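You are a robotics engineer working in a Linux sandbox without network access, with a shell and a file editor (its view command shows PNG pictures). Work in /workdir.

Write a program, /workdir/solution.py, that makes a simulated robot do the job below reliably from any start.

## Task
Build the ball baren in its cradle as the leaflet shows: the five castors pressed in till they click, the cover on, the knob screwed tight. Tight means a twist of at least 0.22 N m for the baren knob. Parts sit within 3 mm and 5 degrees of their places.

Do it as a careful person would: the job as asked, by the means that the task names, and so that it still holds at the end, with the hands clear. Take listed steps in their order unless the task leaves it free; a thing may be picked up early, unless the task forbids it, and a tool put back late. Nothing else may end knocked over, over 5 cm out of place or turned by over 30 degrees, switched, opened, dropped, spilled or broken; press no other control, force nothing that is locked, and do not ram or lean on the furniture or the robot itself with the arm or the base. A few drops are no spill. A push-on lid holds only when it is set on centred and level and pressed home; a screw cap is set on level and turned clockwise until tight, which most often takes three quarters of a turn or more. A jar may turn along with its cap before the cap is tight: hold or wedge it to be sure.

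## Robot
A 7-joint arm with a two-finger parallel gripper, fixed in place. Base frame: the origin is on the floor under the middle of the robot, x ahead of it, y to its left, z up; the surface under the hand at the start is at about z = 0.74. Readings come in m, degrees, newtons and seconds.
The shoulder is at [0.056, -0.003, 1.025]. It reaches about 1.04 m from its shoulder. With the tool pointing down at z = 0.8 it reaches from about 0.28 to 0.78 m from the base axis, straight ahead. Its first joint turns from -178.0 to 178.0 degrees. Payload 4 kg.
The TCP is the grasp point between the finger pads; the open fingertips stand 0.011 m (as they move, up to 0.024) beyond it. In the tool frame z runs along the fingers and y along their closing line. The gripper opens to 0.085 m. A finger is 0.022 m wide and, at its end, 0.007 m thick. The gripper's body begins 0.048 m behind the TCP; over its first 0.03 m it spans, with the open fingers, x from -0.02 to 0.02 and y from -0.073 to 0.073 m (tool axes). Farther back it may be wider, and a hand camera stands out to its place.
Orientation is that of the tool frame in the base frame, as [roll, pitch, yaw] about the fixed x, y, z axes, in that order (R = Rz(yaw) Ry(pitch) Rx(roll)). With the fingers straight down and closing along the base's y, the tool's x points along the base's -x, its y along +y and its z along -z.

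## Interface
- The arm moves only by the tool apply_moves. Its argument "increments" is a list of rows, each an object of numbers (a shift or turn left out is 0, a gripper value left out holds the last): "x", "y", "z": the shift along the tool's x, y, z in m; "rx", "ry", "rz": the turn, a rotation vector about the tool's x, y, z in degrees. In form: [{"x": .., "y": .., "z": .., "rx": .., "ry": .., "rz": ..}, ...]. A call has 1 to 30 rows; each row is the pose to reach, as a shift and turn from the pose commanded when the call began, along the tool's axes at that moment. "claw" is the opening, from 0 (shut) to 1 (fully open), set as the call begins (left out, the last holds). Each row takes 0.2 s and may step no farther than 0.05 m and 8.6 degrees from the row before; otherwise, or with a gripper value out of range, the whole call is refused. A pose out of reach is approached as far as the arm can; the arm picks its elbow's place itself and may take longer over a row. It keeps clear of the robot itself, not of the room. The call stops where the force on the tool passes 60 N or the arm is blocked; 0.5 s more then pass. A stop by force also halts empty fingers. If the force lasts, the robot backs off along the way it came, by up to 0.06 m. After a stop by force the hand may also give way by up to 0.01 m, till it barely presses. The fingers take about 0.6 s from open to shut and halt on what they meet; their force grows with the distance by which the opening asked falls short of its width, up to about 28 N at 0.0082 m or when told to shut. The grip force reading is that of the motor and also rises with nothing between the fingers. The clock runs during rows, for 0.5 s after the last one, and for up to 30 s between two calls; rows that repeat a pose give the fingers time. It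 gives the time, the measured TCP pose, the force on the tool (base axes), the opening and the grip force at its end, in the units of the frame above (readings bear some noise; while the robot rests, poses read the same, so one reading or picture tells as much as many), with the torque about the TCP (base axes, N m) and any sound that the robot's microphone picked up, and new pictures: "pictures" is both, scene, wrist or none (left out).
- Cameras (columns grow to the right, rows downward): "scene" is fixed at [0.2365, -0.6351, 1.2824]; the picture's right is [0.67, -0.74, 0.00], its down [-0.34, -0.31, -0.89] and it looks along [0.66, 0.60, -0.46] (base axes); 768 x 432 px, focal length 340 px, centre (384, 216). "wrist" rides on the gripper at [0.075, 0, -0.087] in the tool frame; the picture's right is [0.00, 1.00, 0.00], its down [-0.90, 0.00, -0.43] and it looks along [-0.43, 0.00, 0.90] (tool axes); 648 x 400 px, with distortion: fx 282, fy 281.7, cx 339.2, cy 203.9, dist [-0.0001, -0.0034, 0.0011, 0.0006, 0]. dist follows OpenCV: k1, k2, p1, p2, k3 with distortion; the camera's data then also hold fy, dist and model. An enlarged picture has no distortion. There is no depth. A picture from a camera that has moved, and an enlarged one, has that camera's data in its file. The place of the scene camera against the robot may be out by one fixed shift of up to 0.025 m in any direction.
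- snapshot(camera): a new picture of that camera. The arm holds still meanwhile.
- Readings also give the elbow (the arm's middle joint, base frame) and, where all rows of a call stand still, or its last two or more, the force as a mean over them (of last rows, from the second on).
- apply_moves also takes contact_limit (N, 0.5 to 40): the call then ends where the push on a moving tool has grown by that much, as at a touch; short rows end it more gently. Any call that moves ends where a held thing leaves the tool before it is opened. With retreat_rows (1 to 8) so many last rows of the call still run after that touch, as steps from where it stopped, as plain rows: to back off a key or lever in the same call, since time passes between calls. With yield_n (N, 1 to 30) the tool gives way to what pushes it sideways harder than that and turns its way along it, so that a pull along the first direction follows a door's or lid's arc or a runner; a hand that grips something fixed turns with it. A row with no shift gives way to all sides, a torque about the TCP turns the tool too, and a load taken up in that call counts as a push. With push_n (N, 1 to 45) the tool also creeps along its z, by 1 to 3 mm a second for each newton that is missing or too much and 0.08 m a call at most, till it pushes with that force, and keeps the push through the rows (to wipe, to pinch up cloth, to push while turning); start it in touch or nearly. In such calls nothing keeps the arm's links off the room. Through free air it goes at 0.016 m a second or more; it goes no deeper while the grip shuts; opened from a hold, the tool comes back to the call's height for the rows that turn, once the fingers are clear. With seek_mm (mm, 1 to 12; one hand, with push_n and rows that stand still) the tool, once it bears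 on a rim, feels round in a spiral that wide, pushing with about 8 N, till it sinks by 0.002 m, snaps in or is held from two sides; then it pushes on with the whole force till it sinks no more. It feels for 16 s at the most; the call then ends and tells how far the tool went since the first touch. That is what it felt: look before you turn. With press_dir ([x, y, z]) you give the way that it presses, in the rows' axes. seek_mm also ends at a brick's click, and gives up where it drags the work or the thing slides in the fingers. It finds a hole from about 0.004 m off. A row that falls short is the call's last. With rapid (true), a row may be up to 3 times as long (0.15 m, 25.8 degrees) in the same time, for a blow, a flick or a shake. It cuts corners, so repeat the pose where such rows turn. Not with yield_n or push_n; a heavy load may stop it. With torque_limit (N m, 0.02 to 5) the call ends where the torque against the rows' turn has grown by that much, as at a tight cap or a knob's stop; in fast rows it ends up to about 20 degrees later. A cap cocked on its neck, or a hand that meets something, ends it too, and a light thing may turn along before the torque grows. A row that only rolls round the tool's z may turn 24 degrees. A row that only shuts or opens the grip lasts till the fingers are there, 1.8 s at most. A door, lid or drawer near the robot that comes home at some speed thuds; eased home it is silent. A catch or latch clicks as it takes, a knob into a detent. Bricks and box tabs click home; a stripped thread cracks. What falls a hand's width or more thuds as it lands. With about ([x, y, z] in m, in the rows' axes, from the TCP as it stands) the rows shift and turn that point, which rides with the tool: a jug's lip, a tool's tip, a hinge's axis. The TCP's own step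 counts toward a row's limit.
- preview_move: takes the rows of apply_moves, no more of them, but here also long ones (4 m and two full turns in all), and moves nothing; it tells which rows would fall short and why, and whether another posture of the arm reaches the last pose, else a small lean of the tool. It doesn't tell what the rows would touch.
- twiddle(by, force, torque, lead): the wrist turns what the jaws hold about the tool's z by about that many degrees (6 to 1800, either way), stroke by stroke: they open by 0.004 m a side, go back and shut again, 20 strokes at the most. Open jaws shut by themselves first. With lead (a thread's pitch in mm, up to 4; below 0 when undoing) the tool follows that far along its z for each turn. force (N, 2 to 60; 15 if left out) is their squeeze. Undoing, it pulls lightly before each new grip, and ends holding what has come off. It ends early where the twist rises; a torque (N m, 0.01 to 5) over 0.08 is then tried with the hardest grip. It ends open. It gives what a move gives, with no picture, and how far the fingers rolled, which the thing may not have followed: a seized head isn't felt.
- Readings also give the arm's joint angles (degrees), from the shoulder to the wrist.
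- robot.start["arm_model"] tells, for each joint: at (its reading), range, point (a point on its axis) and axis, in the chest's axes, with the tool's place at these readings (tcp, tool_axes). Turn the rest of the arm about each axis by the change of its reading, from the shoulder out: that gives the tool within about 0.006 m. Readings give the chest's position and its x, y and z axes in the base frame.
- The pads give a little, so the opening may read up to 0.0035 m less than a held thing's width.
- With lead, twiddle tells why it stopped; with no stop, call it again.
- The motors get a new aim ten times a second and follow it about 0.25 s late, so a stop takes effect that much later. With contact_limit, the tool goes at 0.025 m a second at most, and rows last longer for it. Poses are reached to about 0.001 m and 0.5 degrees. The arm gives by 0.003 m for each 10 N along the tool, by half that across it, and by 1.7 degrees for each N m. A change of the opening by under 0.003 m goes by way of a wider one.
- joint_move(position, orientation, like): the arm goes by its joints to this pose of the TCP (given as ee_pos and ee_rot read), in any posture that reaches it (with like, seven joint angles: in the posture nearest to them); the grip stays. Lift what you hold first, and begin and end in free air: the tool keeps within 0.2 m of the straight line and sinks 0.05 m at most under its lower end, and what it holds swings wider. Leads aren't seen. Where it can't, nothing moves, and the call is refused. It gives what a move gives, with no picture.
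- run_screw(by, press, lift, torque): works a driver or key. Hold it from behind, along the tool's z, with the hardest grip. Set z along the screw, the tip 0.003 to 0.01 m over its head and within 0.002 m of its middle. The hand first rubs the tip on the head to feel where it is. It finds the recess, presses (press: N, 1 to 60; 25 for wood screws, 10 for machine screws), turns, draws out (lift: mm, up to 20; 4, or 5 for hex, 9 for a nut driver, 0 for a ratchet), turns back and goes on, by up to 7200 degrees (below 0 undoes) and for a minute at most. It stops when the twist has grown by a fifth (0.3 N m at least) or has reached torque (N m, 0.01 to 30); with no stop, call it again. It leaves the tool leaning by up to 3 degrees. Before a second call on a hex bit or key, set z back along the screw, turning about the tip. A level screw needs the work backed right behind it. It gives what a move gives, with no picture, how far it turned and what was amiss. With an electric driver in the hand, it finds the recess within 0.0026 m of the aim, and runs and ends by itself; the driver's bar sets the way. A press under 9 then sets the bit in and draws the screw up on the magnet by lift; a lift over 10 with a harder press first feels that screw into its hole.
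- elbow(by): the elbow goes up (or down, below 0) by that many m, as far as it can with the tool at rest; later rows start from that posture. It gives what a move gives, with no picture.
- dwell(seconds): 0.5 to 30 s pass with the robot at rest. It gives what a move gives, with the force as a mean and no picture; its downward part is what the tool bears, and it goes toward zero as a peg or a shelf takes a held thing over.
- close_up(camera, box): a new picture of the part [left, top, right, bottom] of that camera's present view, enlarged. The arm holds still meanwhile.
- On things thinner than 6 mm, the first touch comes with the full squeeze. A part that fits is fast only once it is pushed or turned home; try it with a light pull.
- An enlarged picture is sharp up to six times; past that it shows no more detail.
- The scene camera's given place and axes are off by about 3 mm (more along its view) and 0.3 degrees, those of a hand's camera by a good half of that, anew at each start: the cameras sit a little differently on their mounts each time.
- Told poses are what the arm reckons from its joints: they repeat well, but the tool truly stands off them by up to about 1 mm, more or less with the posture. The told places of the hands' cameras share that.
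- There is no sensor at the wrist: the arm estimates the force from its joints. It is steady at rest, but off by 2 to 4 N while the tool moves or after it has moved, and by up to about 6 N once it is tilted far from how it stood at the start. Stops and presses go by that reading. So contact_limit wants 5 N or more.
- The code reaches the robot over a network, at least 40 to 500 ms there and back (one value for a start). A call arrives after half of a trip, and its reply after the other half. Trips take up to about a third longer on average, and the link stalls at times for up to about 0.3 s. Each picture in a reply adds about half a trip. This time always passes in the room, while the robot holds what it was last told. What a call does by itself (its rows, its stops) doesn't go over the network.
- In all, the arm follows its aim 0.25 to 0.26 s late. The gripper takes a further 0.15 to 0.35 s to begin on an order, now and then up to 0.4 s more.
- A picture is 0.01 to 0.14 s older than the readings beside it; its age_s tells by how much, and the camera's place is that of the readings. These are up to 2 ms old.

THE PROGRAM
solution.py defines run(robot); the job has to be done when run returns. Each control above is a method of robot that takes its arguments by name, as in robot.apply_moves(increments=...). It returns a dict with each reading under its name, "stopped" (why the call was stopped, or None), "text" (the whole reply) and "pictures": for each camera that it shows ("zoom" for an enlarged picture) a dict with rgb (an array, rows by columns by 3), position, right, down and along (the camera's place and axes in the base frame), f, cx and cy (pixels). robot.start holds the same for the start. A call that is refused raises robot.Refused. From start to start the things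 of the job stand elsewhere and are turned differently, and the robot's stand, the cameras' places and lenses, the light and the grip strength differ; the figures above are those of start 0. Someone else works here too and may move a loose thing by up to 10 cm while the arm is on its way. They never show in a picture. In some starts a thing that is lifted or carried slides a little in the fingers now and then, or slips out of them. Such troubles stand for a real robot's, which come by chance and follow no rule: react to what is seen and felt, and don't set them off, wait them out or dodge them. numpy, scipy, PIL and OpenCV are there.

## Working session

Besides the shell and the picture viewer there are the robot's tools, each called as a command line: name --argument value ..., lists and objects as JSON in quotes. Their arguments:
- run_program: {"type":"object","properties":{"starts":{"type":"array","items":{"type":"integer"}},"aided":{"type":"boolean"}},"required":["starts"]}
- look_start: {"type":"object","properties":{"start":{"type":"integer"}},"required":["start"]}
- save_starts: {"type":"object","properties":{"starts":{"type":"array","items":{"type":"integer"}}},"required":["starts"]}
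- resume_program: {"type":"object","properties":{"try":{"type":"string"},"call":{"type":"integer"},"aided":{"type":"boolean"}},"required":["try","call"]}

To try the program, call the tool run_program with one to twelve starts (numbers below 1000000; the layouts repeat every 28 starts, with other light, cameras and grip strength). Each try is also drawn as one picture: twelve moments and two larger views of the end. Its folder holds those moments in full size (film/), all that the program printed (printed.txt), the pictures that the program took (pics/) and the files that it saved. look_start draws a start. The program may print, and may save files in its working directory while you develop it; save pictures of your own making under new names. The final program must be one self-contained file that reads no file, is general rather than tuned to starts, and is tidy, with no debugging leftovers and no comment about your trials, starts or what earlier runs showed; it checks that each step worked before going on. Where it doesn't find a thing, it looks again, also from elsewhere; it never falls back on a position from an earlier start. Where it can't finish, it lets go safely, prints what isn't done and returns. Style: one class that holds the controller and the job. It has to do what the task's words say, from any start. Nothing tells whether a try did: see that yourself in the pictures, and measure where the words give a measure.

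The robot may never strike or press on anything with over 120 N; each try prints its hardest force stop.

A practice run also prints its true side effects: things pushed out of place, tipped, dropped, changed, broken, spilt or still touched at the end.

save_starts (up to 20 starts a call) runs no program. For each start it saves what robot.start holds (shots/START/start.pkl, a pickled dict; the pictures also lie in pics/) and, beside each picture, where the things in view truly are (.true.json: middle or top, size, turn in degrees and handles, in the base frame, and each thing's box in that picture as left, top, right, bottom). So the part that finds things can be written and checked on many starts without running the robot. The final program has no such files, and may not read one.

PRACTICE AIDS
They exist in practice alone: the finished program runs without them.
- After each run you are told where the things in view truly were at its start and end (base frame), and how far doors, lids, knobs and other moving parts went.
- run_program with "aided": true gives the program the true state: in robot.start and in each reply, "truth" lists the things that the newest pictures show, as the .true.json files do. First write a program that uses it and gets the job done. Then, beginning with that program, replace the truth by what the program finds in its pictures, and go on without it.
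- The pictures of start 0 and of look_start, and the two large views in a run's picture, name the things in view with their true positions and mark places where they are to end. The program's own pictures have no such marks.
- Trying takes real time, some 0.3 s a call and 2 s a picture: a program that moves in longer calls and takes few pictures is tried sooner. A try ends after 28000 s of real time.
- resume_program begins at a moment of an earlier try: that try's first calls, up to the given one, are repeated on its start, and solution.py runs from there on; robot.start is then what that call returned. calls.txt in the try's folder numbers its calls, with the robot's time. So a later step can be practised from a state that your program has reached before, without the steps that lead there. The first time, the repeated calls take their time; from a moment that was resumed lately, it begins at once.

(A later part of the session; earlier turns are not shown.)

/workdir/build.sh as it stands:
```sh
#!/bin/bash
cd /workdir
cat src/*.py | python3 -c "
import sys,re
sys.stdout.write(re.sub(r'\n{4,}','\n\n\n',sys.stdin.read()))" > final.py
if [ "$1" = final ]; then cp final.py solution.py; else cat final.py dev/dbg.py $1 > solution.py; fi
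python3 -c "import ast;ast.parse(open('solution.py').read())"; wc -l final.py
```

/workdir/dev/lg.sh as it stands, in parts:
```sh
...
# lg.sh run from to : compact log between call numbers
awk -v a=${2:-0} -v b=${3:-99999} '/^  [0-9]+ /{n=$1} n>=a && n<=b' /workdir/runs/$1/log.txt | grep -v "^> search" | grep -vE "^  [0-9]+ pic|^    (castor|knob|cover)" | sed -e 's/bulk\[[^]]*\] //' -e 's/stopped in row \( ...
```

```bash
cd /workdir && for s in 86 92; do grep -B14 -A10 "knob needs another" runs/022_start$s/log.txt | grep -v pic | sed -e 's/ e\[[^]]*\]\[[^]]*\]//' -e 's/apply_m incre=//' -e 's/bulk\[[^]]*\] //' | cut -c1-140 | grep -E "truth|->|##|^>|claw=0.4[34]"; done;  grep -h -B1 seek_ runs/022*/log.txt | sed -e 's/ e\[[^]]*\]\[[^]]*\]//' -e 's/apply_m incre=//' -e 's/ j\[[^]]*\]//' -e 's/stopped in row \([0-9]*\): the force[^|]*/STOP\1 /' -e 's/the tool went since the first touch//' -e 's/push_=10 seek_=4 press=..//' | grep -v "^--" | cut -c1-150
```

```text
> search knob call 224
> examine knob c[0.6865 -0.3502 0.7570] a[0.00 -0.00 1.00] s0.97 call 227
   truth [0.686, -0.351, 0.756] 0 tool [-0.0085 0.0002 0.0878]
   -> knob c[0.6864 -0.3501 0.7570] a[-0.00 0.00 1.00] s0.90
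  232 1 claw=0.44 t357.4 p[0.6848 -0.3490 0.7739] F[2 -0 1] Mz0.09 o0.0445 j[-27 66 7 46 -7 61 2] 
> insert call 233
## Trying again: the knob needs another grip.
> set_down call 234
> search knob call 239
> examine knob c[0.7744 -0.1799 0.7570] a[-0.00 0.00 1.00] s0.95 call 224
   truth [0.773, -0.18, 0.756] 0 tool [0.0399 -0.0001 0.1379]
   -> knob c[0.7739 -0.1797 0.7570] a[0.05 -0.01 1.00] s0.81
  232 1 claw=0.44 t368.2 p[0.7711 -0.1766 0.7756] F[0 1 0] Mz0.07 o0.0459 j[-6 67 14 44 -6 60 -30] 
> insert call 233
## Trying again: the knob needs another grip.
> set_down call 234
> search knob call 239
  187 14 conta=7 t289.2 p[0.5620 -0.0774 0.8008] F[-1 1 -1] Mz0.19 o0.024 STOP10 
  188 1  t291.5 p[0.5620 -0.0773 0.7919] F[-2 2 1] Mz0.04 o0.024 : [0.0, 0.0, 0.0003] | stopped in row 1: it sank and bears again, or is held from two
  120 15 conta=7 t168.1 p[0.6072 -0.2353 0.8013] F[1 -2 -1] Mz0.07 o0.0237 STOP11 
  121 1  t170.3 p[0.6071 -0.2351 0.7911] F[1 -2 1] Mz0.24 o0.0237 : [-0.0003, 0.0003, -0.0007] | heard: snap | stopped in row 1: it sank and bears aga
  96 15 conta=7 t139.1 p[0.4830 0.4831 0.8022] F[-0 2 -1] Mz0.09 o0.0239 STOP12 
  97 1  t141.3 p[0.4829 0.4831 0.7923] F[-1 0 0] Mz0.12 o0.0239 : [-0.0004, -0.0001, -0.0008] | heard: snap | stopped in row 1: it sank and bears agai
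  167 13 conta=7 t264.8 p[0.4110 0.4479 0.8007] F[-2 -2 2] Mz0.05 o0.0239 STOP10 
  168 1  t268.0 p[0.4101 0.4473 0.7923] F[-0 -1 -0] Mz-0.01 o0.0239 : [-0.0011, -0.0009, -0.0082] | stopped in row 1: it sank and bears again, or is h
  169 13 conta=7 t274.5 p[0.5382 0.3870 0.8004] F[-3 2 3] Mz0.06 o0.024 STOP9 
  170 1  t283.2 p[0.5366 0.3857 0.7926] F[-0 4 1] Mz-0.15 o0.024 : [-0.0015, -0.0014, 0.0003] | stopped in row 1: it sank and bears again, or is held 
  385 13 conta=7 t670.7 p[0.5615 0.3490 0.8489] F[-2 0 2] Mz-0.05 o0.0451 STOP5 
  386 1  t674.1 p[0.5618 0.3505 0.8421] F[-1 2 0] Mz-0.04 o0.0444 : [0.0, 0.0016, -0.0066] | stopped in row 1: it sank and bears again, or is held fro
  295 10 conta=7 t540.0 p[0.4725 0.3828 0.7960] F[0 1 -1] Mz-0.51 o0.024 STOP10 
  296 1  t547.7 p[0.4694 0.3834 0.7913] F[2 0 -0] Mz-0.18 o0.024 : [-0.003, 0.0004, 0.0001] | stopped in row 1: it sank and bears again, or is held fr
  140 15 conta=7 t216.2 p[0.6078 -0.1153 0.8028] F[-2 -1 3] Mz0.06 o0.0241 STOP9 
  141 1  t219.4 p[0.6073 -0.1148 0.7919] F[-0 -1 2] Mz0.11 o0.0241 : [-0.0006, 0.0005, -0.0108] | heard: snap | stopped in row 1: it sank and bears ag
  187 15 conta=7 t298.4 p[0.5606 -0.1237 0.8012] F[-3 0 -0] Mz-0.12 o0.0235 STOP10 
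  188 1  t300.6 p[0.5606 -0.1234 0.7910] F[-2 -2 2] Mz0.21 o0.0235 : [-0.0001, 0.0004, -0.001] | heard: snap | stopped in row 1: it sank and bears aga
  124 15 conta=7 t203.8 p[0.5574 -0.0875 0.8026] F[1 -2 1] Mz-0.07 o0.0237 STOP10 
  125 1  t206.6 p[0.5569 -0.0872 0.7920] F[-2 -0 1] Mz-0.17 o0.0237 : [-0.0006, 0.0004, -0.0104] | heard: snap | stopped in row 1: it sank and bears a
  148 15 conta=7 t249.2 p[0.5584 -0.0097 0.8023] F[-1 -1 1] Mz0.06 o0.0237 STOP10 
  149 1  t252.7 p[0.5580 -0.0089 0.7913] F[-1 -0 2] Mz-0.05 o0.0237 : [-0.0007, 0.0007, -0.0108] | heard: snap | stopped in row 1: it sank and bears a
  259 13 conta=7 t447.6 p[0.5474 -0.0471 0.8476] F[1 -1 1] Mz-0.06 o0.0445 STOP6 
  260 1  t465.4 p[0.5466 -0.0464 0.8416] F[-1 -3 9] Mz-0.09 o0.0445 : [-0.0005, 0.0002, -0.0001]
  101 15 conta=7 t128.2 p[0.6321 -0.1499 0.8019] F[0 0 2] Mz0.11 o0.024 STOP10 
  102 1  t130.6 p[0.6323 -0.1506 0.7911] F[-0 0 1] Mz0.13 o0.0237 : [-0.0003, -0.0006, -0.0012] | heard: snap | stopped in row 1: it sank and bears ag
  234 14 conta=7 t380.8 p[0.5593 -0.1203 0.8004] F[-1 1 -1] Mz0.15 o0.0237 STOP11 
  235 1  t398.3 p[0.5580 -0.1188 0.7920] F[-2 0 7] Mz0.13 o0.0237 : [-0.0013, 0.0009, 0.0]
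  95 15 conta=7 t148.8 p[0.6264 0.3422 0.8042] F[1 -0 1] Mz0.08 o0.0237 STOP10 
  96 1  t151.7 p[0.6256 0.3423 0.7935] F[-1 -1 1] Mz0.05 o0.0237 : [-0.0008, 0.0002, -0.0105] | heard: snap | stopped in row 1: it sank and bears agai
  225 10 conta=7 t383.5 p[0.5642 0.2953 0.7970] F[-2 -4 3] Mz-0.07 o0.0237 STOP9 
  226 1  t386.7 p[0.5636 0.2944 0.7909] F[-1 -3 2] Mz0.09 o0.0237 : [-0.0006, -0.0008, -0.006] | stopped in row 1: it sank and bears again, or is held
```

```bash
cd /workdir && ./build.sh final && grep -n -i -E "truth|trial|open\(|pickle|debug|earlier" solution.py; grep -n "#" solution.py | cut -c1-130; md5sum solution.py; cp solution.py dev/final_v1.py
```

```text
1266 final.py
14:# The arm, and a line of sight of the hand camera that passes the fingers (tool frame).
19:# The sole in its cradle; heights of what stands on it count from its top face.
25:FIRST_TURN = np.radians(np.arange(6, 127, 6))[:, None] * -UP  # starts the knob on its thread
26:TIGHT = 0.29  # N m; leaves room for the error of the reading over the 0.22 that are asked
27:FIRM = 0.38  # N m; the knob is tightened this far if the fingers don't slide on it before
29:# The loose parts are turned bodies.
30:#   profile  (radius, height) from foot to top; height 0 is the middle of the gripped band
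31:#   rests    the angles of the axis from the vertical at which one lies on a flat surface
32:#   topples  the greatest such angle at which one is let go without it ending upside down
33:#   hue      its colour against the table's (see hues), good to within spread
34:#   sure     the share of its outline that edges have to bear out to leave no doubt
35:#   seat     the height of its middle when it is home
36:#   entry    how far over its seat it comes free; caught: how far over it, it is guided
37:#   slant    how far the fingers may stand off its axis while it is fitted, in degrees
56:BLACK = 20  # added to pictures, so that the grain of dark places makes no contrast
58:OVERVIEW_Z = TABLE_Z + 0.31  # the hand is over everything on the table
59:HOVER = 0.07  # from so far over its grip the hand looks at a part
60:BITE = 0.004  # how far the fingertips reach past the middle of a part
61:SQUEEZE = 0.009  # asked to shut this much more than they can, the fingers grip their hardest
62:HOPELESS = 10  # the effort from which on a pose isn't used
63:DETOUR = 7  # the effort of setting a part down to grip it anew
64:PATIENCE = 24  # setbacks in a row before giving up
66:# How far a fit may shift (m) and turn (rad) a part, along and about x, y and z.
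164:    # A side faces the eye where gain * cos(azimuth) + bias is positive.
167:    # A bore in the foot weighs much, as it alone may tell which end is up.
205:    # Only crisp edges count: shadows, wood grain and mirrored lights change softly.
346:    # Steel may mirror the table, so clear edges make up for a colour that is off.
435:    # The table's hue drifts with the light, so it is followed outward from the cradle.
611:        self.held = None  # the part between the fingers, in the tool frame
624:    # ---- Moving ----
735:    # ---- Room for the hand ----
747:        # What isn't known is taken to rise steeply from its edge, like a leaflet that stands.
773:    # ---- Looking ----
802:        # With the upper arm near upright the elbow wanders off.
882:                continue  # a print on the leaflet, or the like
949:            # It lies on something else, so its height takes a second picture.
975:    # ---- Choosing grips ----
990:            # The near holes suit any grip, so they are kept for last.
1005:                continue  # the fingers would meet its disc
1006:            # A part that is held askew takes more than one detour to come upright.
1020:    # ---- Handling ----
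1050:        # On the sole it has to be raised over the castors' heads.
1212:    # ---- The job ----
246c297fa265fe94197d1fb010a0668e  solution.py
```

run_program --starts '[1020,1021,1022,1023,1024,1025,1026,1027,1028,1029,1030,1031]'

```text
start 1020: the program ran to its end; ended at 742 s after 346 calls; force stops 0; side effects: none; picture: runs/023_start1020/film.png
truly, at the start (base frame, m): baren cover middle [0.711, 0.266, 0.751], turned -54.0 degrees; ball castor middle [0.509, 0.589, 0.754], turned -46.0 degrees; ball castor middle [0.276, 0.416, 0.754], turned 108.0 degrees; ball castor middle [0.432, 0.315, 0.754], turned -16.0 degrees; ball castor middle [0.528, 0.508, 0.752], turned 49.0 degrees; ball castor middle [0.231, 0.484, 0.754], turned -43.0 degrees; baren knob middle [0.526, 0.201, 0.756], turned -113.0 degrees; orange t-shirt middle [0.764, -0.022, 0.772], its own corners (two of the hem, then the upper outer ends) [[0.802, -0.015, 0.741], [0.789, -0.001, 0.743], [0.689, 0.031, 0.741], [0.853, -0.02, 0.746]], the middle of its top edge [0.709, -0.125, 0.744], 21% lying open
truly, at the end (base frame, m): baren cover middle [0.563, 0.421, 0.788], turned -44.0 degrees; baren knob middle [0.562, 0.421, 0.816], turned -56.0 degrees; baren sole middle [0.566, 0.424, 0.784], turned -46.0 degrees; baren leaflet middle [0.74, 0.63, 0.873], turned -58.0 degrees
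Trying again: the castor had to be drawn into the open.
Trying again: the castor slipped out of the fingers.
Trying again: the castor needs another grip.
The baren is built and its knob is tight.

start 1021: the program ran to its end; ended at 625 s after 291 calls; force stops 0; side effects: none; picture: runs/023_start1021/film.png
truly, at the start (base frame, m): baren cover middle [0.675, 0.313, 0.751], turned 73.0 degrees; ball castor middle [0.388, 0.625, 0.754], turned -150.0 degrees; ball castor middle [0.457, 0.625, 0.754], turned -171.0 degrees; ball castor middle [0.412, 0.307, 0.754], turned -27.0 degrees; ball castor middle [0.339, 0.46, 0.754], turned -34.0 degrees; ball castor middle [0.2, 0.468, 0.754], turned -162.0 degrees; baren knob middle [0.604, 0.198, 0.756], turned -74.0 degrees; diamond pattern ring middle [0.209, 0.64, 0.748], turned -31.0 degrees
truly, at the end (base frame, m): baren cover middle [0.527, 0.385, 0.788], turned 82.0 degrees; baren knob middle [0.527, 0.385, 0.816], turned -19.0 degrees; baren sole middle [0.53, 0.389, 0.784], turned -46.0 degrees; baren leaflet middle [0.719, 0.577, 0.873], turned -43.0 degrees
The baren is built and its knob is tight.

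start 1022: the program ran to its end; ended at 673 s after 302 calls; force stops 0; side effects: none; picture: runs/023_start1022/film.png
truly, at the start (base frame, m): baren cover middle [0.576, -0.377, 0.751], turned -5.0 degrees; ball castor middle [0.441, -0.148, 0.754], turned 57.0 degrees; ball castor middle [0.371, -0.089, 0.754], turned -139.0 degrees; ball castor middle [0.588, 0.146, 0.752], turned -4.0 degrees; ball castor middle [0.635, 0.189, 0.754], turned -137.0 degrees; ball castor middle [0.447, 0.103, 0.754], turned -85.0 degrees; baren knob middle [0.381, -0.368, 0.756], turned -73.0 degrees; baren sole middle [0.6, -0.15, 0.784], turned -90.0 degrees; baren leaflet middle [0.881, -0.144, 0.873], turned -72.0 degrees
truly, at the end (base frame, m): baren cover middle [0.595, -0.15, 0.788], turned 12.0 degrees; baren knob middle [0.595, -0.15, 0.816], turned 5.0 degrees; baren sole middle [0.6, -0.15, 0.784], turned -91.0 degrees; baren leaflet middle [0.881, -0.144, 0.873], turned -72.0 degrees
Trying again: the castor needs another grip.
The baren is built and its knob is tight.

start 1023: the program ran to its end; ended at 770 s after 344 calls; force stops 0; side effects: none; picture: runs/023_start1023/film.png
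truly, at the start (base frame, m): baren cover middle [0.708, 0.099, 0.751], turned -143.0 degrees; ball castor middle [0.382, 0.374, 0.754], turned 98.0 degrees; ball castor middle [0.662, 0.466, 0.754], turned -56.0 degrees; ball castor middle [0.466, 0.212, 0.754], turned 40.0 degrees; ball castor middle [0.413, 0.337, 0.754], turned -9.0 degrees; ball castor middle [0.497, 0.549, 0.754], turned 18.0 degrees; baren knob middle [0.563, 0.125, 0.756], turned 12.0 degrees; baren sole middle [0.601, 0.318, 0.784], turned -45.0 degrees
truly, at the end (base frame, m): baren cover middle [0.598, 0.315, 0.788], turned -124.0 degrees; baren knob middle [0.598, 0.315, 0.816], turned 77.0 degrees; baren sole middle [0.601, 0.318, 0.784], turned -46.0 degrees
Trying again: the castor slipped out of the fingers.
Trying again: the castor slipped out of the fingers.
Trying again: the fingers didn't get the knob squarely.
The baren is built and its knob is tight.

start 1024: the program ran to its end; ended at 620 s after 276 calls; force stops 0; side effects: none; picture: runs/023_start1024/film.png
truly, at the start (base frame, m): baren cover middle [0.599, 0.371, 0.751], turned -134.0 degrees; ball castor middle [0.475, 0.723, 0.754], turned -104.0 degrees; ball castor middle [0.426, 0.567, 0.754], turned 74.0 degrees; ball castor middle [0.331, 0.469, 0.754], turned -40.0 degrees; ball castor middle [0.409, 0.411, 0.754], turned -118.0 degrees; ball castor middle [0.257, 0.73, 0.754], turned 3.0 degrees; baren knob middle [0.541, 0.183, 0.756], turned -72.0 degrees
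truly, at the end (base frame, m): baren cover middle [0.492, 0.491, 0.788], turned -121.0 degrees; baren knob middle [0.491, 0.491, 0.816], turned -9.0 degrees; baren sole middle [0.495, 0.495, 0.784], turned -46.0 degrees
The baren is built and its knob is tight.

start 1025: the program ran to its end; ended at 809 s after 377 calls; force stops 0; side effects: none; picture: runs/023_start1025/film.png
truly, at the start (base frame, m): baren cover middle [0.574, 0.259, 0.751], turned -49.0 degrees; ball castor middle [0.573, 0.493, 0.754], turned 77.0 degrees; ball castor middle [0.289, 0.299, 0.754], turned 143.0 degrees; ball castor middle [0.351, 0.69, 0.754], turned 169.0 degrees; ball castor middle [0.406, 0.462, 0.751], turned -68.0 degrees; ball castor middle [0.239, 0.515, 0.754], turned -20.0 degrees; baren knob middle [0.402, 0.314, 0.756], turned -30.0 degrees; baren sole middle [0.495, 0.424, 0.784], turned -45.0 degrees
truly, at the end (base frame, m): baren cover middle [0.491, 0.421, 0.788], turned -38.0 degrees; baren knob middle [0.491, 0.421, 0.816], turned 17.0 degrees; baren sole middle [0.495, 0.424, 0.784], turned -46.0 degrees
Trying again: the fingers didn't get the castor squarely.
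Trying again: the castor needs another grip.
Trying again: the castor lies otherwise than was thought.
Trying again: the castor had to be drawn into the open.
Trying again: the castor needs another grip.
The baren is built and its knob is tight.

start 1026: the program ran to its end; ended at 626 s after 281 calls; force stops 0; side effects: none; picture: runs/023_start1026/film.png
truly, at the start (base frame, m): baren cover middle [0.445, 0.239, 0.751], turned 103.0 degrees; ball castor middle [0.481, 0.57, 0.754], turned -47.0 degrees; ball castor middle [0.277, 0.388, 0.754], turned -171.0 degrees; ball castor middle [0.284, 0.317, 0.754], turned -176.0 degrees; ball castor middle [0.194, 0.345, 0.754], turned 133.0 degrees; ball castor middle [0.357, 0.357, 0.754], turned -48.0 degrees; baren knob middle [0.646, 0.204, 0.756], turned -158.0 degrees; orange t-shirt middle [0.729, -0.058, 0.772], its own corners (two of the hem, then the upper outer ends) [[0.767, -0.05, 0.741], [0.754, -0.036, 0.743], [0.654, -0.004, 0.741], [0.818, -0.056, 0.746]], the middle of its top edge [0.674, -0.16, 0.744], 21% lying open; folded teal t-shirt middle [0.884, 0.142, 0.771], turned -44.0 degrees; folded teal t-shirt middle [0.888, 0.152, 0.75], turned -46.0 degrees
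truly, at the end (base frame, m): baren cover middle [0.527, 0.385, 0.788], turned 109.0 degrees; baren knob middle [0.527, 0.385, 0.816], turned -103.0 degrees; baren sole middle [0.53, 0.389, 0.784], turned -46.0 degrees
The baren is built and its knob is tight.

start 1027: the program ran to its end; ended at 708 s after 289 calls; force stops 0; side effects: none; picture: runs/023_start1027/film.png
truly, at the start (base frame, m): baren cover middle [0.627, -0.374, 0.751], turned -53.0 degrees; ball castor middle [0.344, -0.049, 0.754], turned 44.0 degrees; ball castor middle [0.696, -0.142, 0.754], turned -50.0 degrees; ball castor middle [0.637, -0.003, 0.754], turned 134.0 degrees; ball castor middle [0.359, -0.149, 0.754], turned 162.0 degrees; ball castor middle [0.554, -0.109, 0.754], turned -152.0 degrees; baren knob middle [0.431, -0.456, 0.756], turned -178.0 degrees; orange t-shirt middle [0.375, -0.656, 0.772], its own corners (two of the hem, then the upper outer ends) [[0.407, -0.677, 0.741], [0.407, -0.658, 0.743], [0.36, -0.565, 0.741], [0.439, -0.717, 0.746]], the middle of its top edge [0.264, -0.69, 0.744], 21% lying open
truly, at the end (base frame, m): baren cover middle [0.545, -0.199, 0.788], turned -43.0 degrees; baren knob middle [0.545, -0.2, 0.816], turned -115.0 degrees; baren sole middle [0.55, -0.2, 0.784], turned -91.0 degrees; baren leaflet middle [0.86, -0.143, 0.873], turned -91.0 degrees
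The baren is built and its knob is tight.

start 1028: the program ran to its end; ended at 692 s after 290 calls; force stops 0; side effects: none; picture: runs/023_start1028/film.png
truly, at the start (base frame, m): baren cover middle [0.383, 0.259, 0.751], turned 65.0 degrees; ball castor middle [0.467, 0.594, 0.754], turned 147.0 degrees; ball castor middle [0.225, 0.563, 0.752], turned 87.0 degrees; ball castor middle [0.401, 0.678, 0.754], turned -86.0 degrees; ball castor middle [0.262, 0.404, 0.754], turned -146.0 degrees; ball castor middle [0.552, 0.53, 0.754], turned 3.0 degrees; baren knob middle [0.655, 0.243, 0.756], turned -61.0 degrees; diamond pattern ring middle [0.173, 0.675, 0.748], turned -31.0 degrees; striped ring middle [0.113, 0.735, 0.748], turned -51.0 degrees; ribbed ring middle [0.23, 0.732, 0.748], turned -57.0 degrees; end disc middle [0.17, 0.792, 0.745], turned -45.0 degrees; baren sole middle [0.495, 0.424, 0.784], turned -45.0 degrees
truly, at the end (base frame, m): baren cover middle [0.492, 0.421, 0.788], turned 66.0 degrees; baren knob middle [0.491, 0.421, 0.816], turned 6.0 degrees; baren sole middle [0.495, 0.424, 0.784], turned -46.0 degrees
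The baren is built and its knob is tight.

start 1029: the program ran to its end; ended at 819 s after 382 calls; force stops 0; side effects: none; picture: runs/023_start1029/film.png
truly, at the start (base frame, m): baren cover middle [0.448, -0.257, 0.751], turned -178.0 degrees; ball castor middle [0.696, 0.042, 0.754], turned 27.0 degrees; ball castor middle [0.472, -0.144, 0.754], turned -115.0 degrees; ball castor middle [0.436, 0.044, 0.754], turned -165.0 degrees; ball castor middle [0.456, 0.197, 0.754], turned 128.0 degrees; ball castor middle [0.336, 0.025, 0.754], turned -35.0 degrees; baren knob middle [0.352, -0.372, 0.756], turned 19.0 degrees; orange t-shirt middle [0.425, -0.606, 0.772], its own corners (two of the hem, then the upper outer ends) [[0.457, -0.627, 0.741], [0.457, -0.608, 0.743], [0.409, -0.515, 0.741], [0.489, -0.667, 0.746]], the middle of its top edge [0.314, -0.64, 0.744], 21% lying open
truly, at the end (base frame, m): baren cover middle [0.595, -0.149, 0.788], turned -164.0 degrees; baren knob middle [0.595, -0.15, 0.816], turned 102.0 degrees; baren sole middle [0.6, -0.15, 0.784], turned -91.0 degrees; baren leaflet middle [0.868, -0.127, 0.873], turned -79.0 degrees
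Trying again: the fingers didn't get the castor squarely.
Trying again: the castor slipped out of the fingers.
Trying again: the castor slipped out of the fingers.
Trying again: the castor needs another grip.
Trying again: the castor lies otherwise than was thought.
The baren is built and its knob is tight.

start 1030: the program ran to its end; ended at 594 s after 283 calls; force stops 0; side effects: none; picture: runs/023_start1030/film.png
truly, at the start (base frame, m): baren cover middle [0.535, 0.18, 0.751], turned 37.0 degrees; ball castor middle [0.364, 0.277, 0.754], turned 142.0 degrees; ball castor middle [0.186, 0.543, 0.754], turned 122.0 degrees; ball castor middle [0.555, 0.535, 0.754], turned -165.0 degrees; ball castor middle [0.389, 0.388, 0.754], turned -130.0 degrees; ball castor middle [0.307, 0.328, 0.754], turned -147.0 degrees; baren knob middle [0.5, 0.052, 0.756], turned -113.0 degrees; baren sole middle [0.53, 0.389, 0.784], turned -45.0 degrees
truly, at the end (base frame, m): baren cover middle [0.526, 0.386, 0.788], turned 55.0 degrees; baren knob middle [0.527, 0.385, 0.816], turned -45.0 degrees; baren sole middle [0.53, 0.389, 0.784], turned -46.0 degrees; baren leaflet middle [0.737, 0.609, 0.873], turned -34.0 degrees
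The baren is built and its knob is tight.

start 1031: the program ran to its end; ended at 670 s after 310 calls; force stops 0; side effects: none; picture: runs/023_start1031/film.png
truly, at the start (base frame, m): baren cover middle [0.665, -0.202, 0.751], turned -168.0 degrees; ball castor middle [0.413, 0.098, 0.754], turned -171.0 degrees; ball castor middle [0.43, 0.268, 0.754], turned -93.0 degrees; ball castor middle [0.456, -0.021, 0.754], turned -144.0 degrees; ball castor middle [0.657, 0.093, 0.752], turned 80.0 degrees; ball castor middle [0.729, 0.118, 0.754], turned 101.0 degrees; baren knob middle [0.526, -0.257, 0.756], turned -81.0 degrees; diamond pattern ring middle [0.55, 0.355, 0.748], turned -76.0 degrees; ribbed ring middle [0.63, 0.355, 0.748], turned -102.0 degrees; striped ring middle [0.55, 0.44, 0.748], turned -96.0 degrees; roller handle middle [0.695, 0.395, 0.77], turned 90.0 degrees; end disc middle [0.63, 0.44, 0.745], turned -90.0 degrees; roller arbor middle [0.61, 0.55, 0.847], turned -90.0 degrees; baren sole middle [0.6, -0.05, 0.784], turned -90.0 degrees
truly, at the end (base frame, m): baren cover middle [0.595, -0.05, 0.788], turned -154.0 degrees; baren knob middle [0.595, -0.05, 0.816], turned -15.0 degrees; baren sole middle [0.6, -0.05, 0.784], turned -91.0 degrees; baren leaflet middle [0.873, -0.024, 0.873], turned -93.0 degrees
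Trying again: the castor needs another grip.
The baren is built and its knob is tight.
```

View /workdir/runs/023_start1029/film.png

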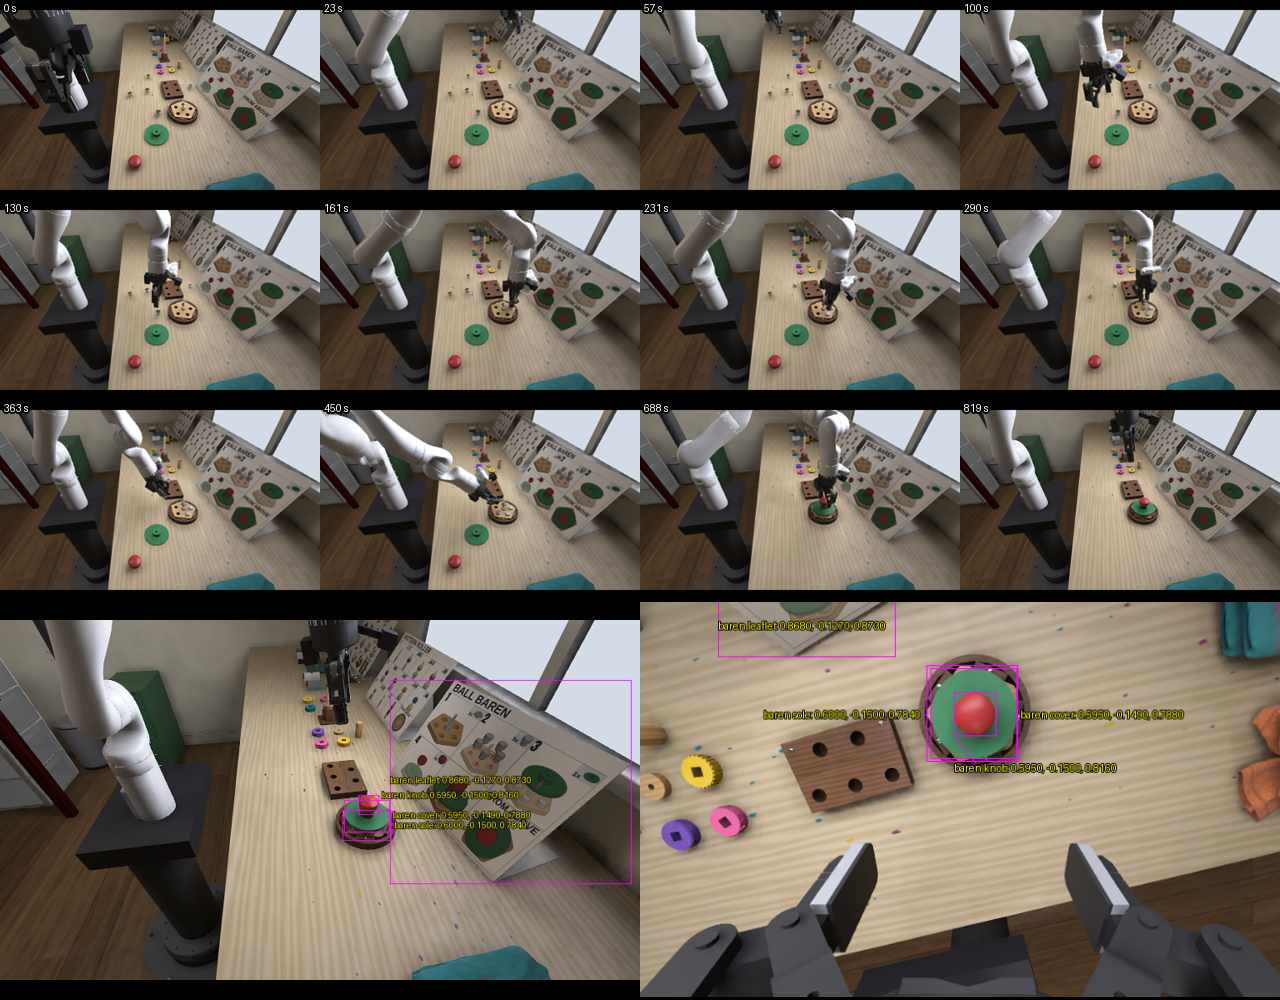

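```bash
cd /workdir && tail -4 runs/023_start1029/calls.txt; ls runs/023_start1029/pics | tail -12; ls runs/023_start1029/pics | wc -l
```

```text
379 806.0 s apply_moves
380 817.0 s joint_move
381 817.1 s preview_move
382 818.8 s apply_moves
292_zoom.json
292_zoom.png
302_zoom.json
302_zoom.png
319_zoom.json
319_zoom.png
328_zoom.json
328_zoom.png
346_zoom.json
346_zoom.png
358_zoom.json
358_zoom.png
106
```

```bash
cd /workdir && md5sum solution.py dev/final_v1.py
```

```text
246c297fa265fe94197d1fb010a0668e  solution.py
246c297fa265fe94197d1fb010a0668e  dev/final_v1.py
```

run_program --starts '[2012,2013,2014,2015,2016,2017,2018,2019,2020,2021,2022,2023]'

```text
start 2012: the program ran to its end; ended at 759 s after 326 calls; force stops 0; side effects: none; picture: runs/024_start2012/film.png
truly, at the start (base frame, m): baren cover middle [0.639, -0.164, 0.751], turned 178.0 degrees; ball castor middle [0.452, 0.14, 0.754], turned -77.0 degrees; ball castor middle [0.684, 0.123, 0.754], turned 140.0 degrees; ball castor middle [0.505, 0.288, 0.754], turned -99.0 degrees; ball castor middle [0.728, 0.053, 0.754], turned -48.0 degrees; ball castor middle [0.35, 0.116, 0.754], turned -115.0 degrees; baren knob middle [0.508, -0.173, 0.756], turned 96.0 degrees; baren sole middle [0.6, 0.0, 0.784], turned -90.0 degrees; folded teal t-shirt middle [0.675, -0.424, 0.771], turned -89.0 degrees; folded teal t-shirt middle [0.685, -0.42, 0.75], turned -91.0 degrees; orange t-shirt middle [0.425, -0.456, 0.772], its own corners (two of the hem, then the upper outer ends) [[0.457, -0.477, 0.741], [0.457, -0.458, 0.743], [0.409, -0.365, 0.741], [0.489, -0.517, 0.746]], the middle of its top edge [0.314, -0.49, 0.744], 21% lying open; baren leaflet middle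 [0.916, 0.019, 0.873], turned -103.0 degrees
truly, at the end (base frame, m): baren cover middle [0.595, 0.0, 0.788], turned -115.0 degrees; baren knob middle [0.595, 0.0, 0.816], turned 157.0 degrees; baren sole middle [0.6, 0.0, 0.784], turned -91.0 degrees; baren leaflet middle [0.916, 0.019, 0.873], turned -103.0 degrees
Trying again: the castor slipped out of the fingers.
Trying again: the cover slipped out of the fingers.
The baren is built and its knob is tight.

start 2013: the program ran to its end; ended at 938 s after 412 calls; force stops 0; side effects: none; picture: runs/024_start2013/film.png
truly, at the start (base frame, m): baren cover middle [0.395, 0.251, 0.751], turned 39.0 degrees; ball castor middle [0.308, 0.653, 0.752], turned -136.0 degrees; ball castor middle [0.307, 0.339, 0.754], turned 95.0 degrees; ball castor middle [0.511, 0.584, 0.754], turned -89.0 degrees; ball castor middle [0.288, 0.417, 0.754], turned -72.0 degrees; ball castor middle [0.352, 0.428, 0.754], turned 105.0 degrees; baren knob middle [0.546, 0.283, 0.756], turned 128.0 degrees; diamond pattern ring middle [0.173, 0.675, 0.748], turned -31.0 degrees
truly, at the end (base frame, m): baren cover middle [0.491, 0.421, 0.788], turned 32.0 degrees; baren knob middle [0.491, 0.421, 0.816], turned -167.0 degrees; baren sole middle [0.495, 0.424, 0.784], turned -46.0 degrees; baren leaflet middle [0.611, 0.679, 0.873], turned -45.0 degrees
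Trying again: the fingers didn't get the castor squarely.
Trying again: the castor needs another grip.
Trying again: the castor slipped out of the fingers.
Trying again: the castor needs another grip.
Trying again: the castor slipped out of the fingers.
Trying again: the castor needs another grip.
Trying again: the castor isn't where it was.
Trying again: the castor needs another grip.
Trying again: the castor lies otherwise than was thought.
Trying again: the castor needs another grip.
The baren is built and its knob is tight.

start 2014: the program ran to its end; ended at 652 s after 290 calls; force stops 0; side effects: none; picture: runs/024_start2014/film.png
truly, at the start (base frame, m): baren cover middle [0.68, 0.155, 0.751], turned -167.0 degrees; ball castor middle [0.504, 0.55, 0.754], turned 13.0 degrees; ball castor middle [0.298, 0.325, 0.754], turned -21.0 degrees; ball castor middle [0.483, 0.187, 0.754], turned -53.0 degrees; ball castor middle [0.531, 0.499, 0.754], turned 143.0 degrees; ball castor middle [0.543, 0.387, 0.754], turned 152.0 degrees; baren knob middle [0.648, -0.053, 0.756], turned -163.0 degrees; diamond pattern ring middle [0.279, 0.569, 0.748], turned -31.0 degrees; baren sole middle [0.601, 0.318, 0.784], turned -45.0 degrees; ribbed ring middle [0.336, 0.626, 0.748], turned -57.0 degrees
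truly, at the end (base frame, m): baren cover middle [0.598, 0.314, 0.788], turned -151.0 degrees; baren knob middle [0.598, 0.315, 0.816], turned -105.0 degrees; baren sole middle [0.601, 0.318, 0.784], turned -46.0 degrees; baren leaflet middle [0.806, 0.563, 0.873], turned -51.0 degrees
The baren is built and its knob is tight.

start 2015: the program ran to its end; ended at 605 s after 293 calls; force stops 0; side effects: none; picture: runs/024_start2015/film.png
truly, at the start (base frame, m): baren cover middle [0.454, -0.197, 0.751], turned 69.0 degrees; ball castor middle [0.669, 0.061, 0.754], turned -61.0 degrees; ball castor middle [0.482, 0.049, 0.754], turned 142.0 degrees; ball castor middle [0.597, 0.195, 0.754], turned 5.0 degrees; ball castor middle [0.48, -0.014, 0.754], turned 79.0 degrees; ball castor middle [0.678, -0.038, 0.754], turned 155.0 degrees; baren knob middle [0.615, -0.396, 0.756], turned -73.0 degrees; baren sole middle [0.6, -0.15, 0.784], turned -90.0 degrees; baren leaflet middle [0.842, -0.141, 0.873], turned -100.0 degrees
truly, at the end (base frame, m): baren cover middle [0.596, -0.149, 0.788], turned 76.0 degrees; baren knob middle [0.595, -0.15, 0.816], turned -14.0 degrees; baren sole middle [0.6, -0.15, 0.784], turned -91.0 degrees; baren leaflet middle [0.842, -0.141, 0.873], turned -100.0 degrees
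The baren is built and its knob is tight.

start 2016: the program ran to its end; ended at 713 s after 339 calls; force stops 0; side effects: none; picture: runs/024_start2016/film.png
truly, at the start (base frame, m): baren cover middle [0.617, -0.32, 0.751], turned 99.0 degrees; ball castor middle [0.689, 0.045, 0.754], turned -115.0 degrees; ball castor middle [0.637, 0.197, 0.754], turned 177.0 degrees; ball castor middle [0.408, -0.079, 0.754], turned 120.0 degrees; ball castor middle [0.709, -0.101, 0.754], turned -26.0 degrees; ball castor middle [0.457, -0.096, 0.754], turned -134.0 degrees; baren knob middle [0.515, -0.207, 0.756], turned 154.0 degrees; diamond pattern ring middle [0.55, 0.305, 0.748], turned -76.0 degrees; ribbed ring middle [0.63, 0.305, 0.748], turned -102.0 degrees; striped ring middle [0.55, 0.39, 0.748], turned -96.0 degrees; roller handle middle [0.695, 0.345, 0.77], turned 90.0 degrees; baren sole middle [0.6, -0.1, 0.784], turned -90.0 degrees; end disc middle [0.63, 0.39, 0.745], turned -90.0 degrees; roller arbor middle [0.61, 0.5, 0.847], turned -90.0 degrees; baren leaflet middle [0.905, 0.016, 0.873], turned -105.0 degrees
truly, at the end (base frame, m): baren cover middle [0.594, -0.099, 0.788], turned 123.0 degrees; baren knob middle [0.595, -0.1, 0.816], turned 26.0 degrees; baren sole middle [0.6, -0.1, 0.784], turned -91.0 degrees; baren leaflet middle [0.905, 0.016, 0.873], turned -105.0 degrees
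Trying again: the knob slipped out of the fingers.
Trying again: the knob needs another grip.
Trying again: the knob needs another grip.
The baren is built and its knob is tight.

start 2017: the program ran to its end; ended at 610 s after 285 calls; force stops 0; side effects: none; picture: runs/024_start2017/film.png
truly, at the start (base frame, m): baren cover middle [0.587, 0.299, 0.751], turned -36.0 degrees; ball castor middle [0.165, 0.513, 0.754], turned -160.0 degrees; ball castor middle [0.153, 0.612, 0.754], turned -14.0 degrees; ball castor middle [0.321, 0.357, 0.754], turned 171.0 degrees; ball castor middle [0.251, 0.357, 0.754], turned -141.0 degrees; ball castor middle [0.248, 0.444, 0.754], turned 86.0 degrees; baren knob middle [0.445, 0.276, 0.756], turned -134.0 degrees; diamond pattern ring middle [0.138, 0.711, 0.748], turned -31.0 degrees
truly, at the end (base frame, m): baren cover middle [0.456, 0.456, 0.788], turned -22.0 degrees; baren knob middle [0.456, 0.456, 0.816], turned -83.0 degrees; baren sole middle [0.46, 0.459, 0.784], turned -46.0 degrees; baren leaflet middle [0.593, 0.699, 0.873], turned -62.0 degrees
The baren is built and its knob is tight.

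start 2018: the program ran to its end; ended at 765 s after 344 calls; force stops 0; side effects: none; picture: runs/024_start2018/film.png
truly, at the start (base frame, m): baren cover middle [0.53, -0.384, 0.751], turned 72.0 degrees; ball castor middle [0.405, 0.055, 0.754], turned 47.0 degrees; ball castor middle [0.442, 0.115, 0.754], turned 158.0 degrees; ball castor middle [0.466, -0.106, 0.754], turned -152.0 degrees; ball castor middle [0.693, -0.115, 0.754], turned 132.0 degrees; ball castor middle [0.404, -0.138, 0.754], turned 139.0 degrees; baren knob middle [0.686, -0.351, 0.756], turned 165.0 degrees; orange t-shirt middle [0.425, -0.656, 0.772], its own corners (two of the hem, then the upper outer ends) [[0.457, -0.677, 0.741], [0.457, -0.658, 0.743], [0.41, -0.565, 0.741], [0.489, -0.717, 0.746]], the middle of its top edge [0.314, -0.69, 0.744], 21% lying open
truly, at the end (base frame, m): baren cover middle [0.595, -0.2, 0.788], turned 93.0 degrees; baren knob middle [0.595, -0.2, 0.816], turned 175.0 degrees; baren sole middle [0.6, -0.2, 0.784], turned -91.0 degrees; baren leaflet middle [0.881, -0.167, 0.873], turned -80.0 degrees
Trying again: the fingers didn't get the castor squarely.
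Trying again: the castor needs another grip.
Trying again: the castor lies otherwise than was thought.
Trying again: the knob needs another grip.
The baren is built and its knob is tight.

start 2019: the program ran to its end; ended at 689 s after 327 calls; force stops 0; side effects: none; picture: runs/024_start2019/film.png
truly, at the start (base frame, m): baren cover middle [0.445, -0.17, 0.751], turned -20.0 degrees; ball castor middle [0.463, 0.236, 0.754], turned -15.0 degrees; ball castor middle [0.716, 0.132, 0.754], turned -64.0 degrees; ball castor middle [0.595, 0.193, 0.751], turned 7.0 degrees; ball castor middle [0.712, -0.028, 0.754], turned -103.0 degrees; ball castor middle [0.659, 0.018, 0.752], turned -93.0 degrees; baren knob middle [0.461, -0.359, 0.756], turned 90.0 degrees; baren sole middle [0.6, -0.1, 0.784], turned -90.0 degrees; baren leaflet middle [0.858, -0.101, 0.873], turned -86.0 degrees
truly, at the end (base frame, m): baren cover middle [0.594, -0.1, 0.788], turned -9.0 degrees; baren knob middle [0.595, -0.1, 0.816], turned 164.0 degrees; baren sole middle [0.6, -0.1, 0.784], turned -91.0 degrees; baren leaflet middle [0.858, -0.101, 0.873], turned -86.0 degrees
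Trying again: the castor slipped out of the fingers.
Trying again: the castor needs another grip.
The baren is built and its knob is tight.

start 2020: the program ran to its end; ended at 624 s after 287 calls; force stops 0; side effects: none; picture: runs/024_start2020/film.png
truly, at the start (base frame, m): baren cover middle [0.554, 0.358, 0.751], turned -38.0 degrees; ball castor middle [0.288, 0.386, 0.754], turned -137.0 degrees; ball castor middle [0.433, 0.596, 0.754], turned -143.0 degrees; ball castor middle [0.261, 0.456, 0.754], turned -140.0 degrees; ball castor middle [0.209, 0.701, 0.754], turned 52.0 degrees; ball castor middle [0.362, 0.713, 0.754], turned 43.0 degrees; baren knob middle [0.372, 0.339, 0.756], turned 132.0 degrees; baren sole middle [0.46, 0.46, 0.784], turned -45.0 degrees; diamond pattern ring middle [0.138, 0.711, 0.748], turned -31.0 degrees
truly, at the end (base frame, m): baren cover middle [0.456, 0.456, 0.788], turned -28.0 degrees; baren knob middle [0.456, 0.456, 0.816], turned 173.0 degrees; baren sole middle [0.46, 0.459, 0.784], turned -46.0 degrees; baren leaflet middle [0.607, 0.734, 0.873], turned -34.0 degrees
The baren is built and its knob is tight.

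start 2021: the program ran to its end; ended at 678 s after 289 calls; force stops 0; side effects: none; picture: runs/024_start2021/film.png
truly, at the start (base frame, m): baren cover middle [0.671, 0.247, 0.751], turned 139.0 degrees; ball castor middle [0.267, 0.537, 0.754], turned 24.0 degrees; ball castor middle [0.638, 0.483, 0.754], turned 113.0 degrees; ball castor middle [0.538, 0.472, 0.754], turned -133.0 degrees; ball castor middle [0.436, 0.552, 0.754], turned 148.0 degrees; ball castor middle [0.636, 0.421, 0.754], turned 131.0 degrees; baren knob middle [0.444, 0.261, 0.756], turned 160.0 degrees
truly, at the end (base frame, m): baren cover middle [0.563, 0.349, 0.788], turned 149.0 degrees; baren knob middle [0.562, 0.35, 0.816], turned -151.0 degrees; baren sole middle [0.566, 0.353, 0.784], turned -46.0 degrees; baren leaflet middle [0.717, 0.599, 0.873], turned -47.0 degrees
The baren is built and its knob is tight.

start 2022: the program ran to its end; ended at 684 s after 281 calls; force stops 0; side effects: none; picture: runs/024_start2022/film.png
truly, at the start (base frame, m): baren cover middle [0.633, 0.26, 0.751], turned 170.0 degrees; ball castor middle [0.247, 0.48, 0.754], turned 119.0 degrees; ball castor middle [0.511, 0.508, 0.754], turned -5.0 degrees; ball castor middle [0.562, 0.544, 0.754], turned 178.0 degrees; ball castor middle [0.194, 0.452, 0.754], turned -162.0 degrees; ball castor middle [0.487, 0.605, 0.754], turned -81.0 degrees; baren knob middle [0.563, 0.035, 0.756], turned -60.0 degrees; baren sole middle [0.53, 0.389, 0.784], turned -45.0 degrees; diamond pattern ring middle [0.209, 0.64, 0.748], turned -31.0 degrees
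truly, at the end (base frame, m): baren cover middle [0.527, 0.385, 0.788], turned -179.0 degrees; baren knob middle [0.527, 0.385, 0.816], turned 3.0 degrees; baren sole middle [0.53, 0.389, 0.784], turned -46.0 degrees; baren leaflet middle [0.658, 0.686, 0.873], turned -36.0 degrees
The baren is built and its knob is tight.

start 2023: the program ran to its end; ended at 757 s after 340 calls; force stops 0; side effects: none; picture: runs/024_start2023/film.png
truly, at the start (base frame, m): baren cover middle [0.418, -0.304, 0.751], turned 176.0 degrees; ball castor middle [0.612, 0.003, 0.754], turned -48.0 degrees; ball castor middle [0.355, -0.01, 0.754], turned 150.0 degrees; ball castor middle [0.664, 0.108, 0.754], turned 121.0 degrees; ball castor middle [0.359, -0.117, 0.754], turned -116.0 degrees; ball castor middle [0.422, -0.13, 0.754], turned -18.0 degrees; baren knob middle [0.377, -0.417, 0.756], turned 173.0 degrees; orange t-shirt middle [0.375, -0.606, 0.772], its own corners (two of the hem, then the upper outer ends) [[0.407, -0.627, 0.741], [0.407, -0.608, 0.743], [0.359, -0.515, 0.741], [0.439, -0.667, 0.746]], the middle of its top edge [0.264, -0.64, 0.744], 21% lying open
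truly, at the end (base frame, m): baren cover middle [0.545, -0.15, 0.788], turned -171.0 degrees; baren knob middle [0.545, -0.15, 0.816], turned -119.0 degrees; baren sole middle [0.55, -0.15, 0.784], turned -91.0 degrees
Trying again: the fingers didn't get the castor squarely.
Trying again: the castor needs another grip.
Trying again: the castor lies otherwise than was thought.
The baren is built and its knob is tight.
```

```bash
cd /workdir && md5sum solution.py dev/final_v1.py && wc -l solution.py && grep -n -i -E "truth|open\(|pickle|imwrite|np\.save|np\.load|debug|start [0-9]|trial" solution.py; grep -n "^class \|^def " solution.py
```

```text
246c297fa265fe94197d1fb010a0668e  solution.py
246c297fa265fe94197d1fb010a0668e  dev/final_v1.py
1266 solution.py
72:def unit(v):
76:def level_distance(a, b):
80:def heading(angle):
85:def compass(count):
90:def turn(vector):
94:def swing(a, b):
100:def angle_between(a, b):
104:def frame_about(z, towards):
113:def pointing_down(azimuth, lean=0.0):
118:def project(view, points):
123:def sample(view, points):
129:def at_height(view, point, z):
135:def rest_height(kind, axis):
141:def waist(kind):
146:def bulk(part):
150:def coincide(part, other):
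154:def outline(kind, centre, axis, eye):
194:def seek_edges(view, points, tangents, span):
218:def robust_step(jacobian, distances, weights, scale, drift, sigma):
229:def fit_part(views, kind, centre, axis, sigma):
252:def best_fit(parts):
256:def make_view(picture, mount):
265:def top_view(view, centre, half, cell):
272:def hole_places(centre, phase):
276:def spot_sole(view, around, half, cell):
297:def fit_sole(pictures, centre, phase):
328:def hues(colours, table_colour):
334:def likeness(colours, kind, table_colour):
341:def is_there(view, part, table_colour):
350:def tinted_spots(view, kind, table_colour):
368:def tilted_axes(tilts, count):
374:def sharp_edges(view, middle, axes, cell, half):
391:def match_part(view, kind, spot, floor, tilts, sigma):
415:def disc(radius):
419:def map_table(views, centre, table_colour):
453:def map_value(table, values, points):
459:def distance_to(cells):
465:def clear_from_map(table, centre, radius):
480:def fingertip(opening):
486:def hand_points(opening):
502:def part_points(part):
508:def part_gaps(part, points):
521:def between_pads(kind, centre, axis):
527:def make_grip(kind, slant, offset):
533:def poses_round(grip, centre, axis, floor):
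548:def arm_posture(positions, axes):
565:def arm_strain(positions, axes):
577:def straight(start, end, step):
586:def arc(shoulder, start, end):
602:def least(choices):
606:class BarenBuilder:
1265:def run(robot):
```

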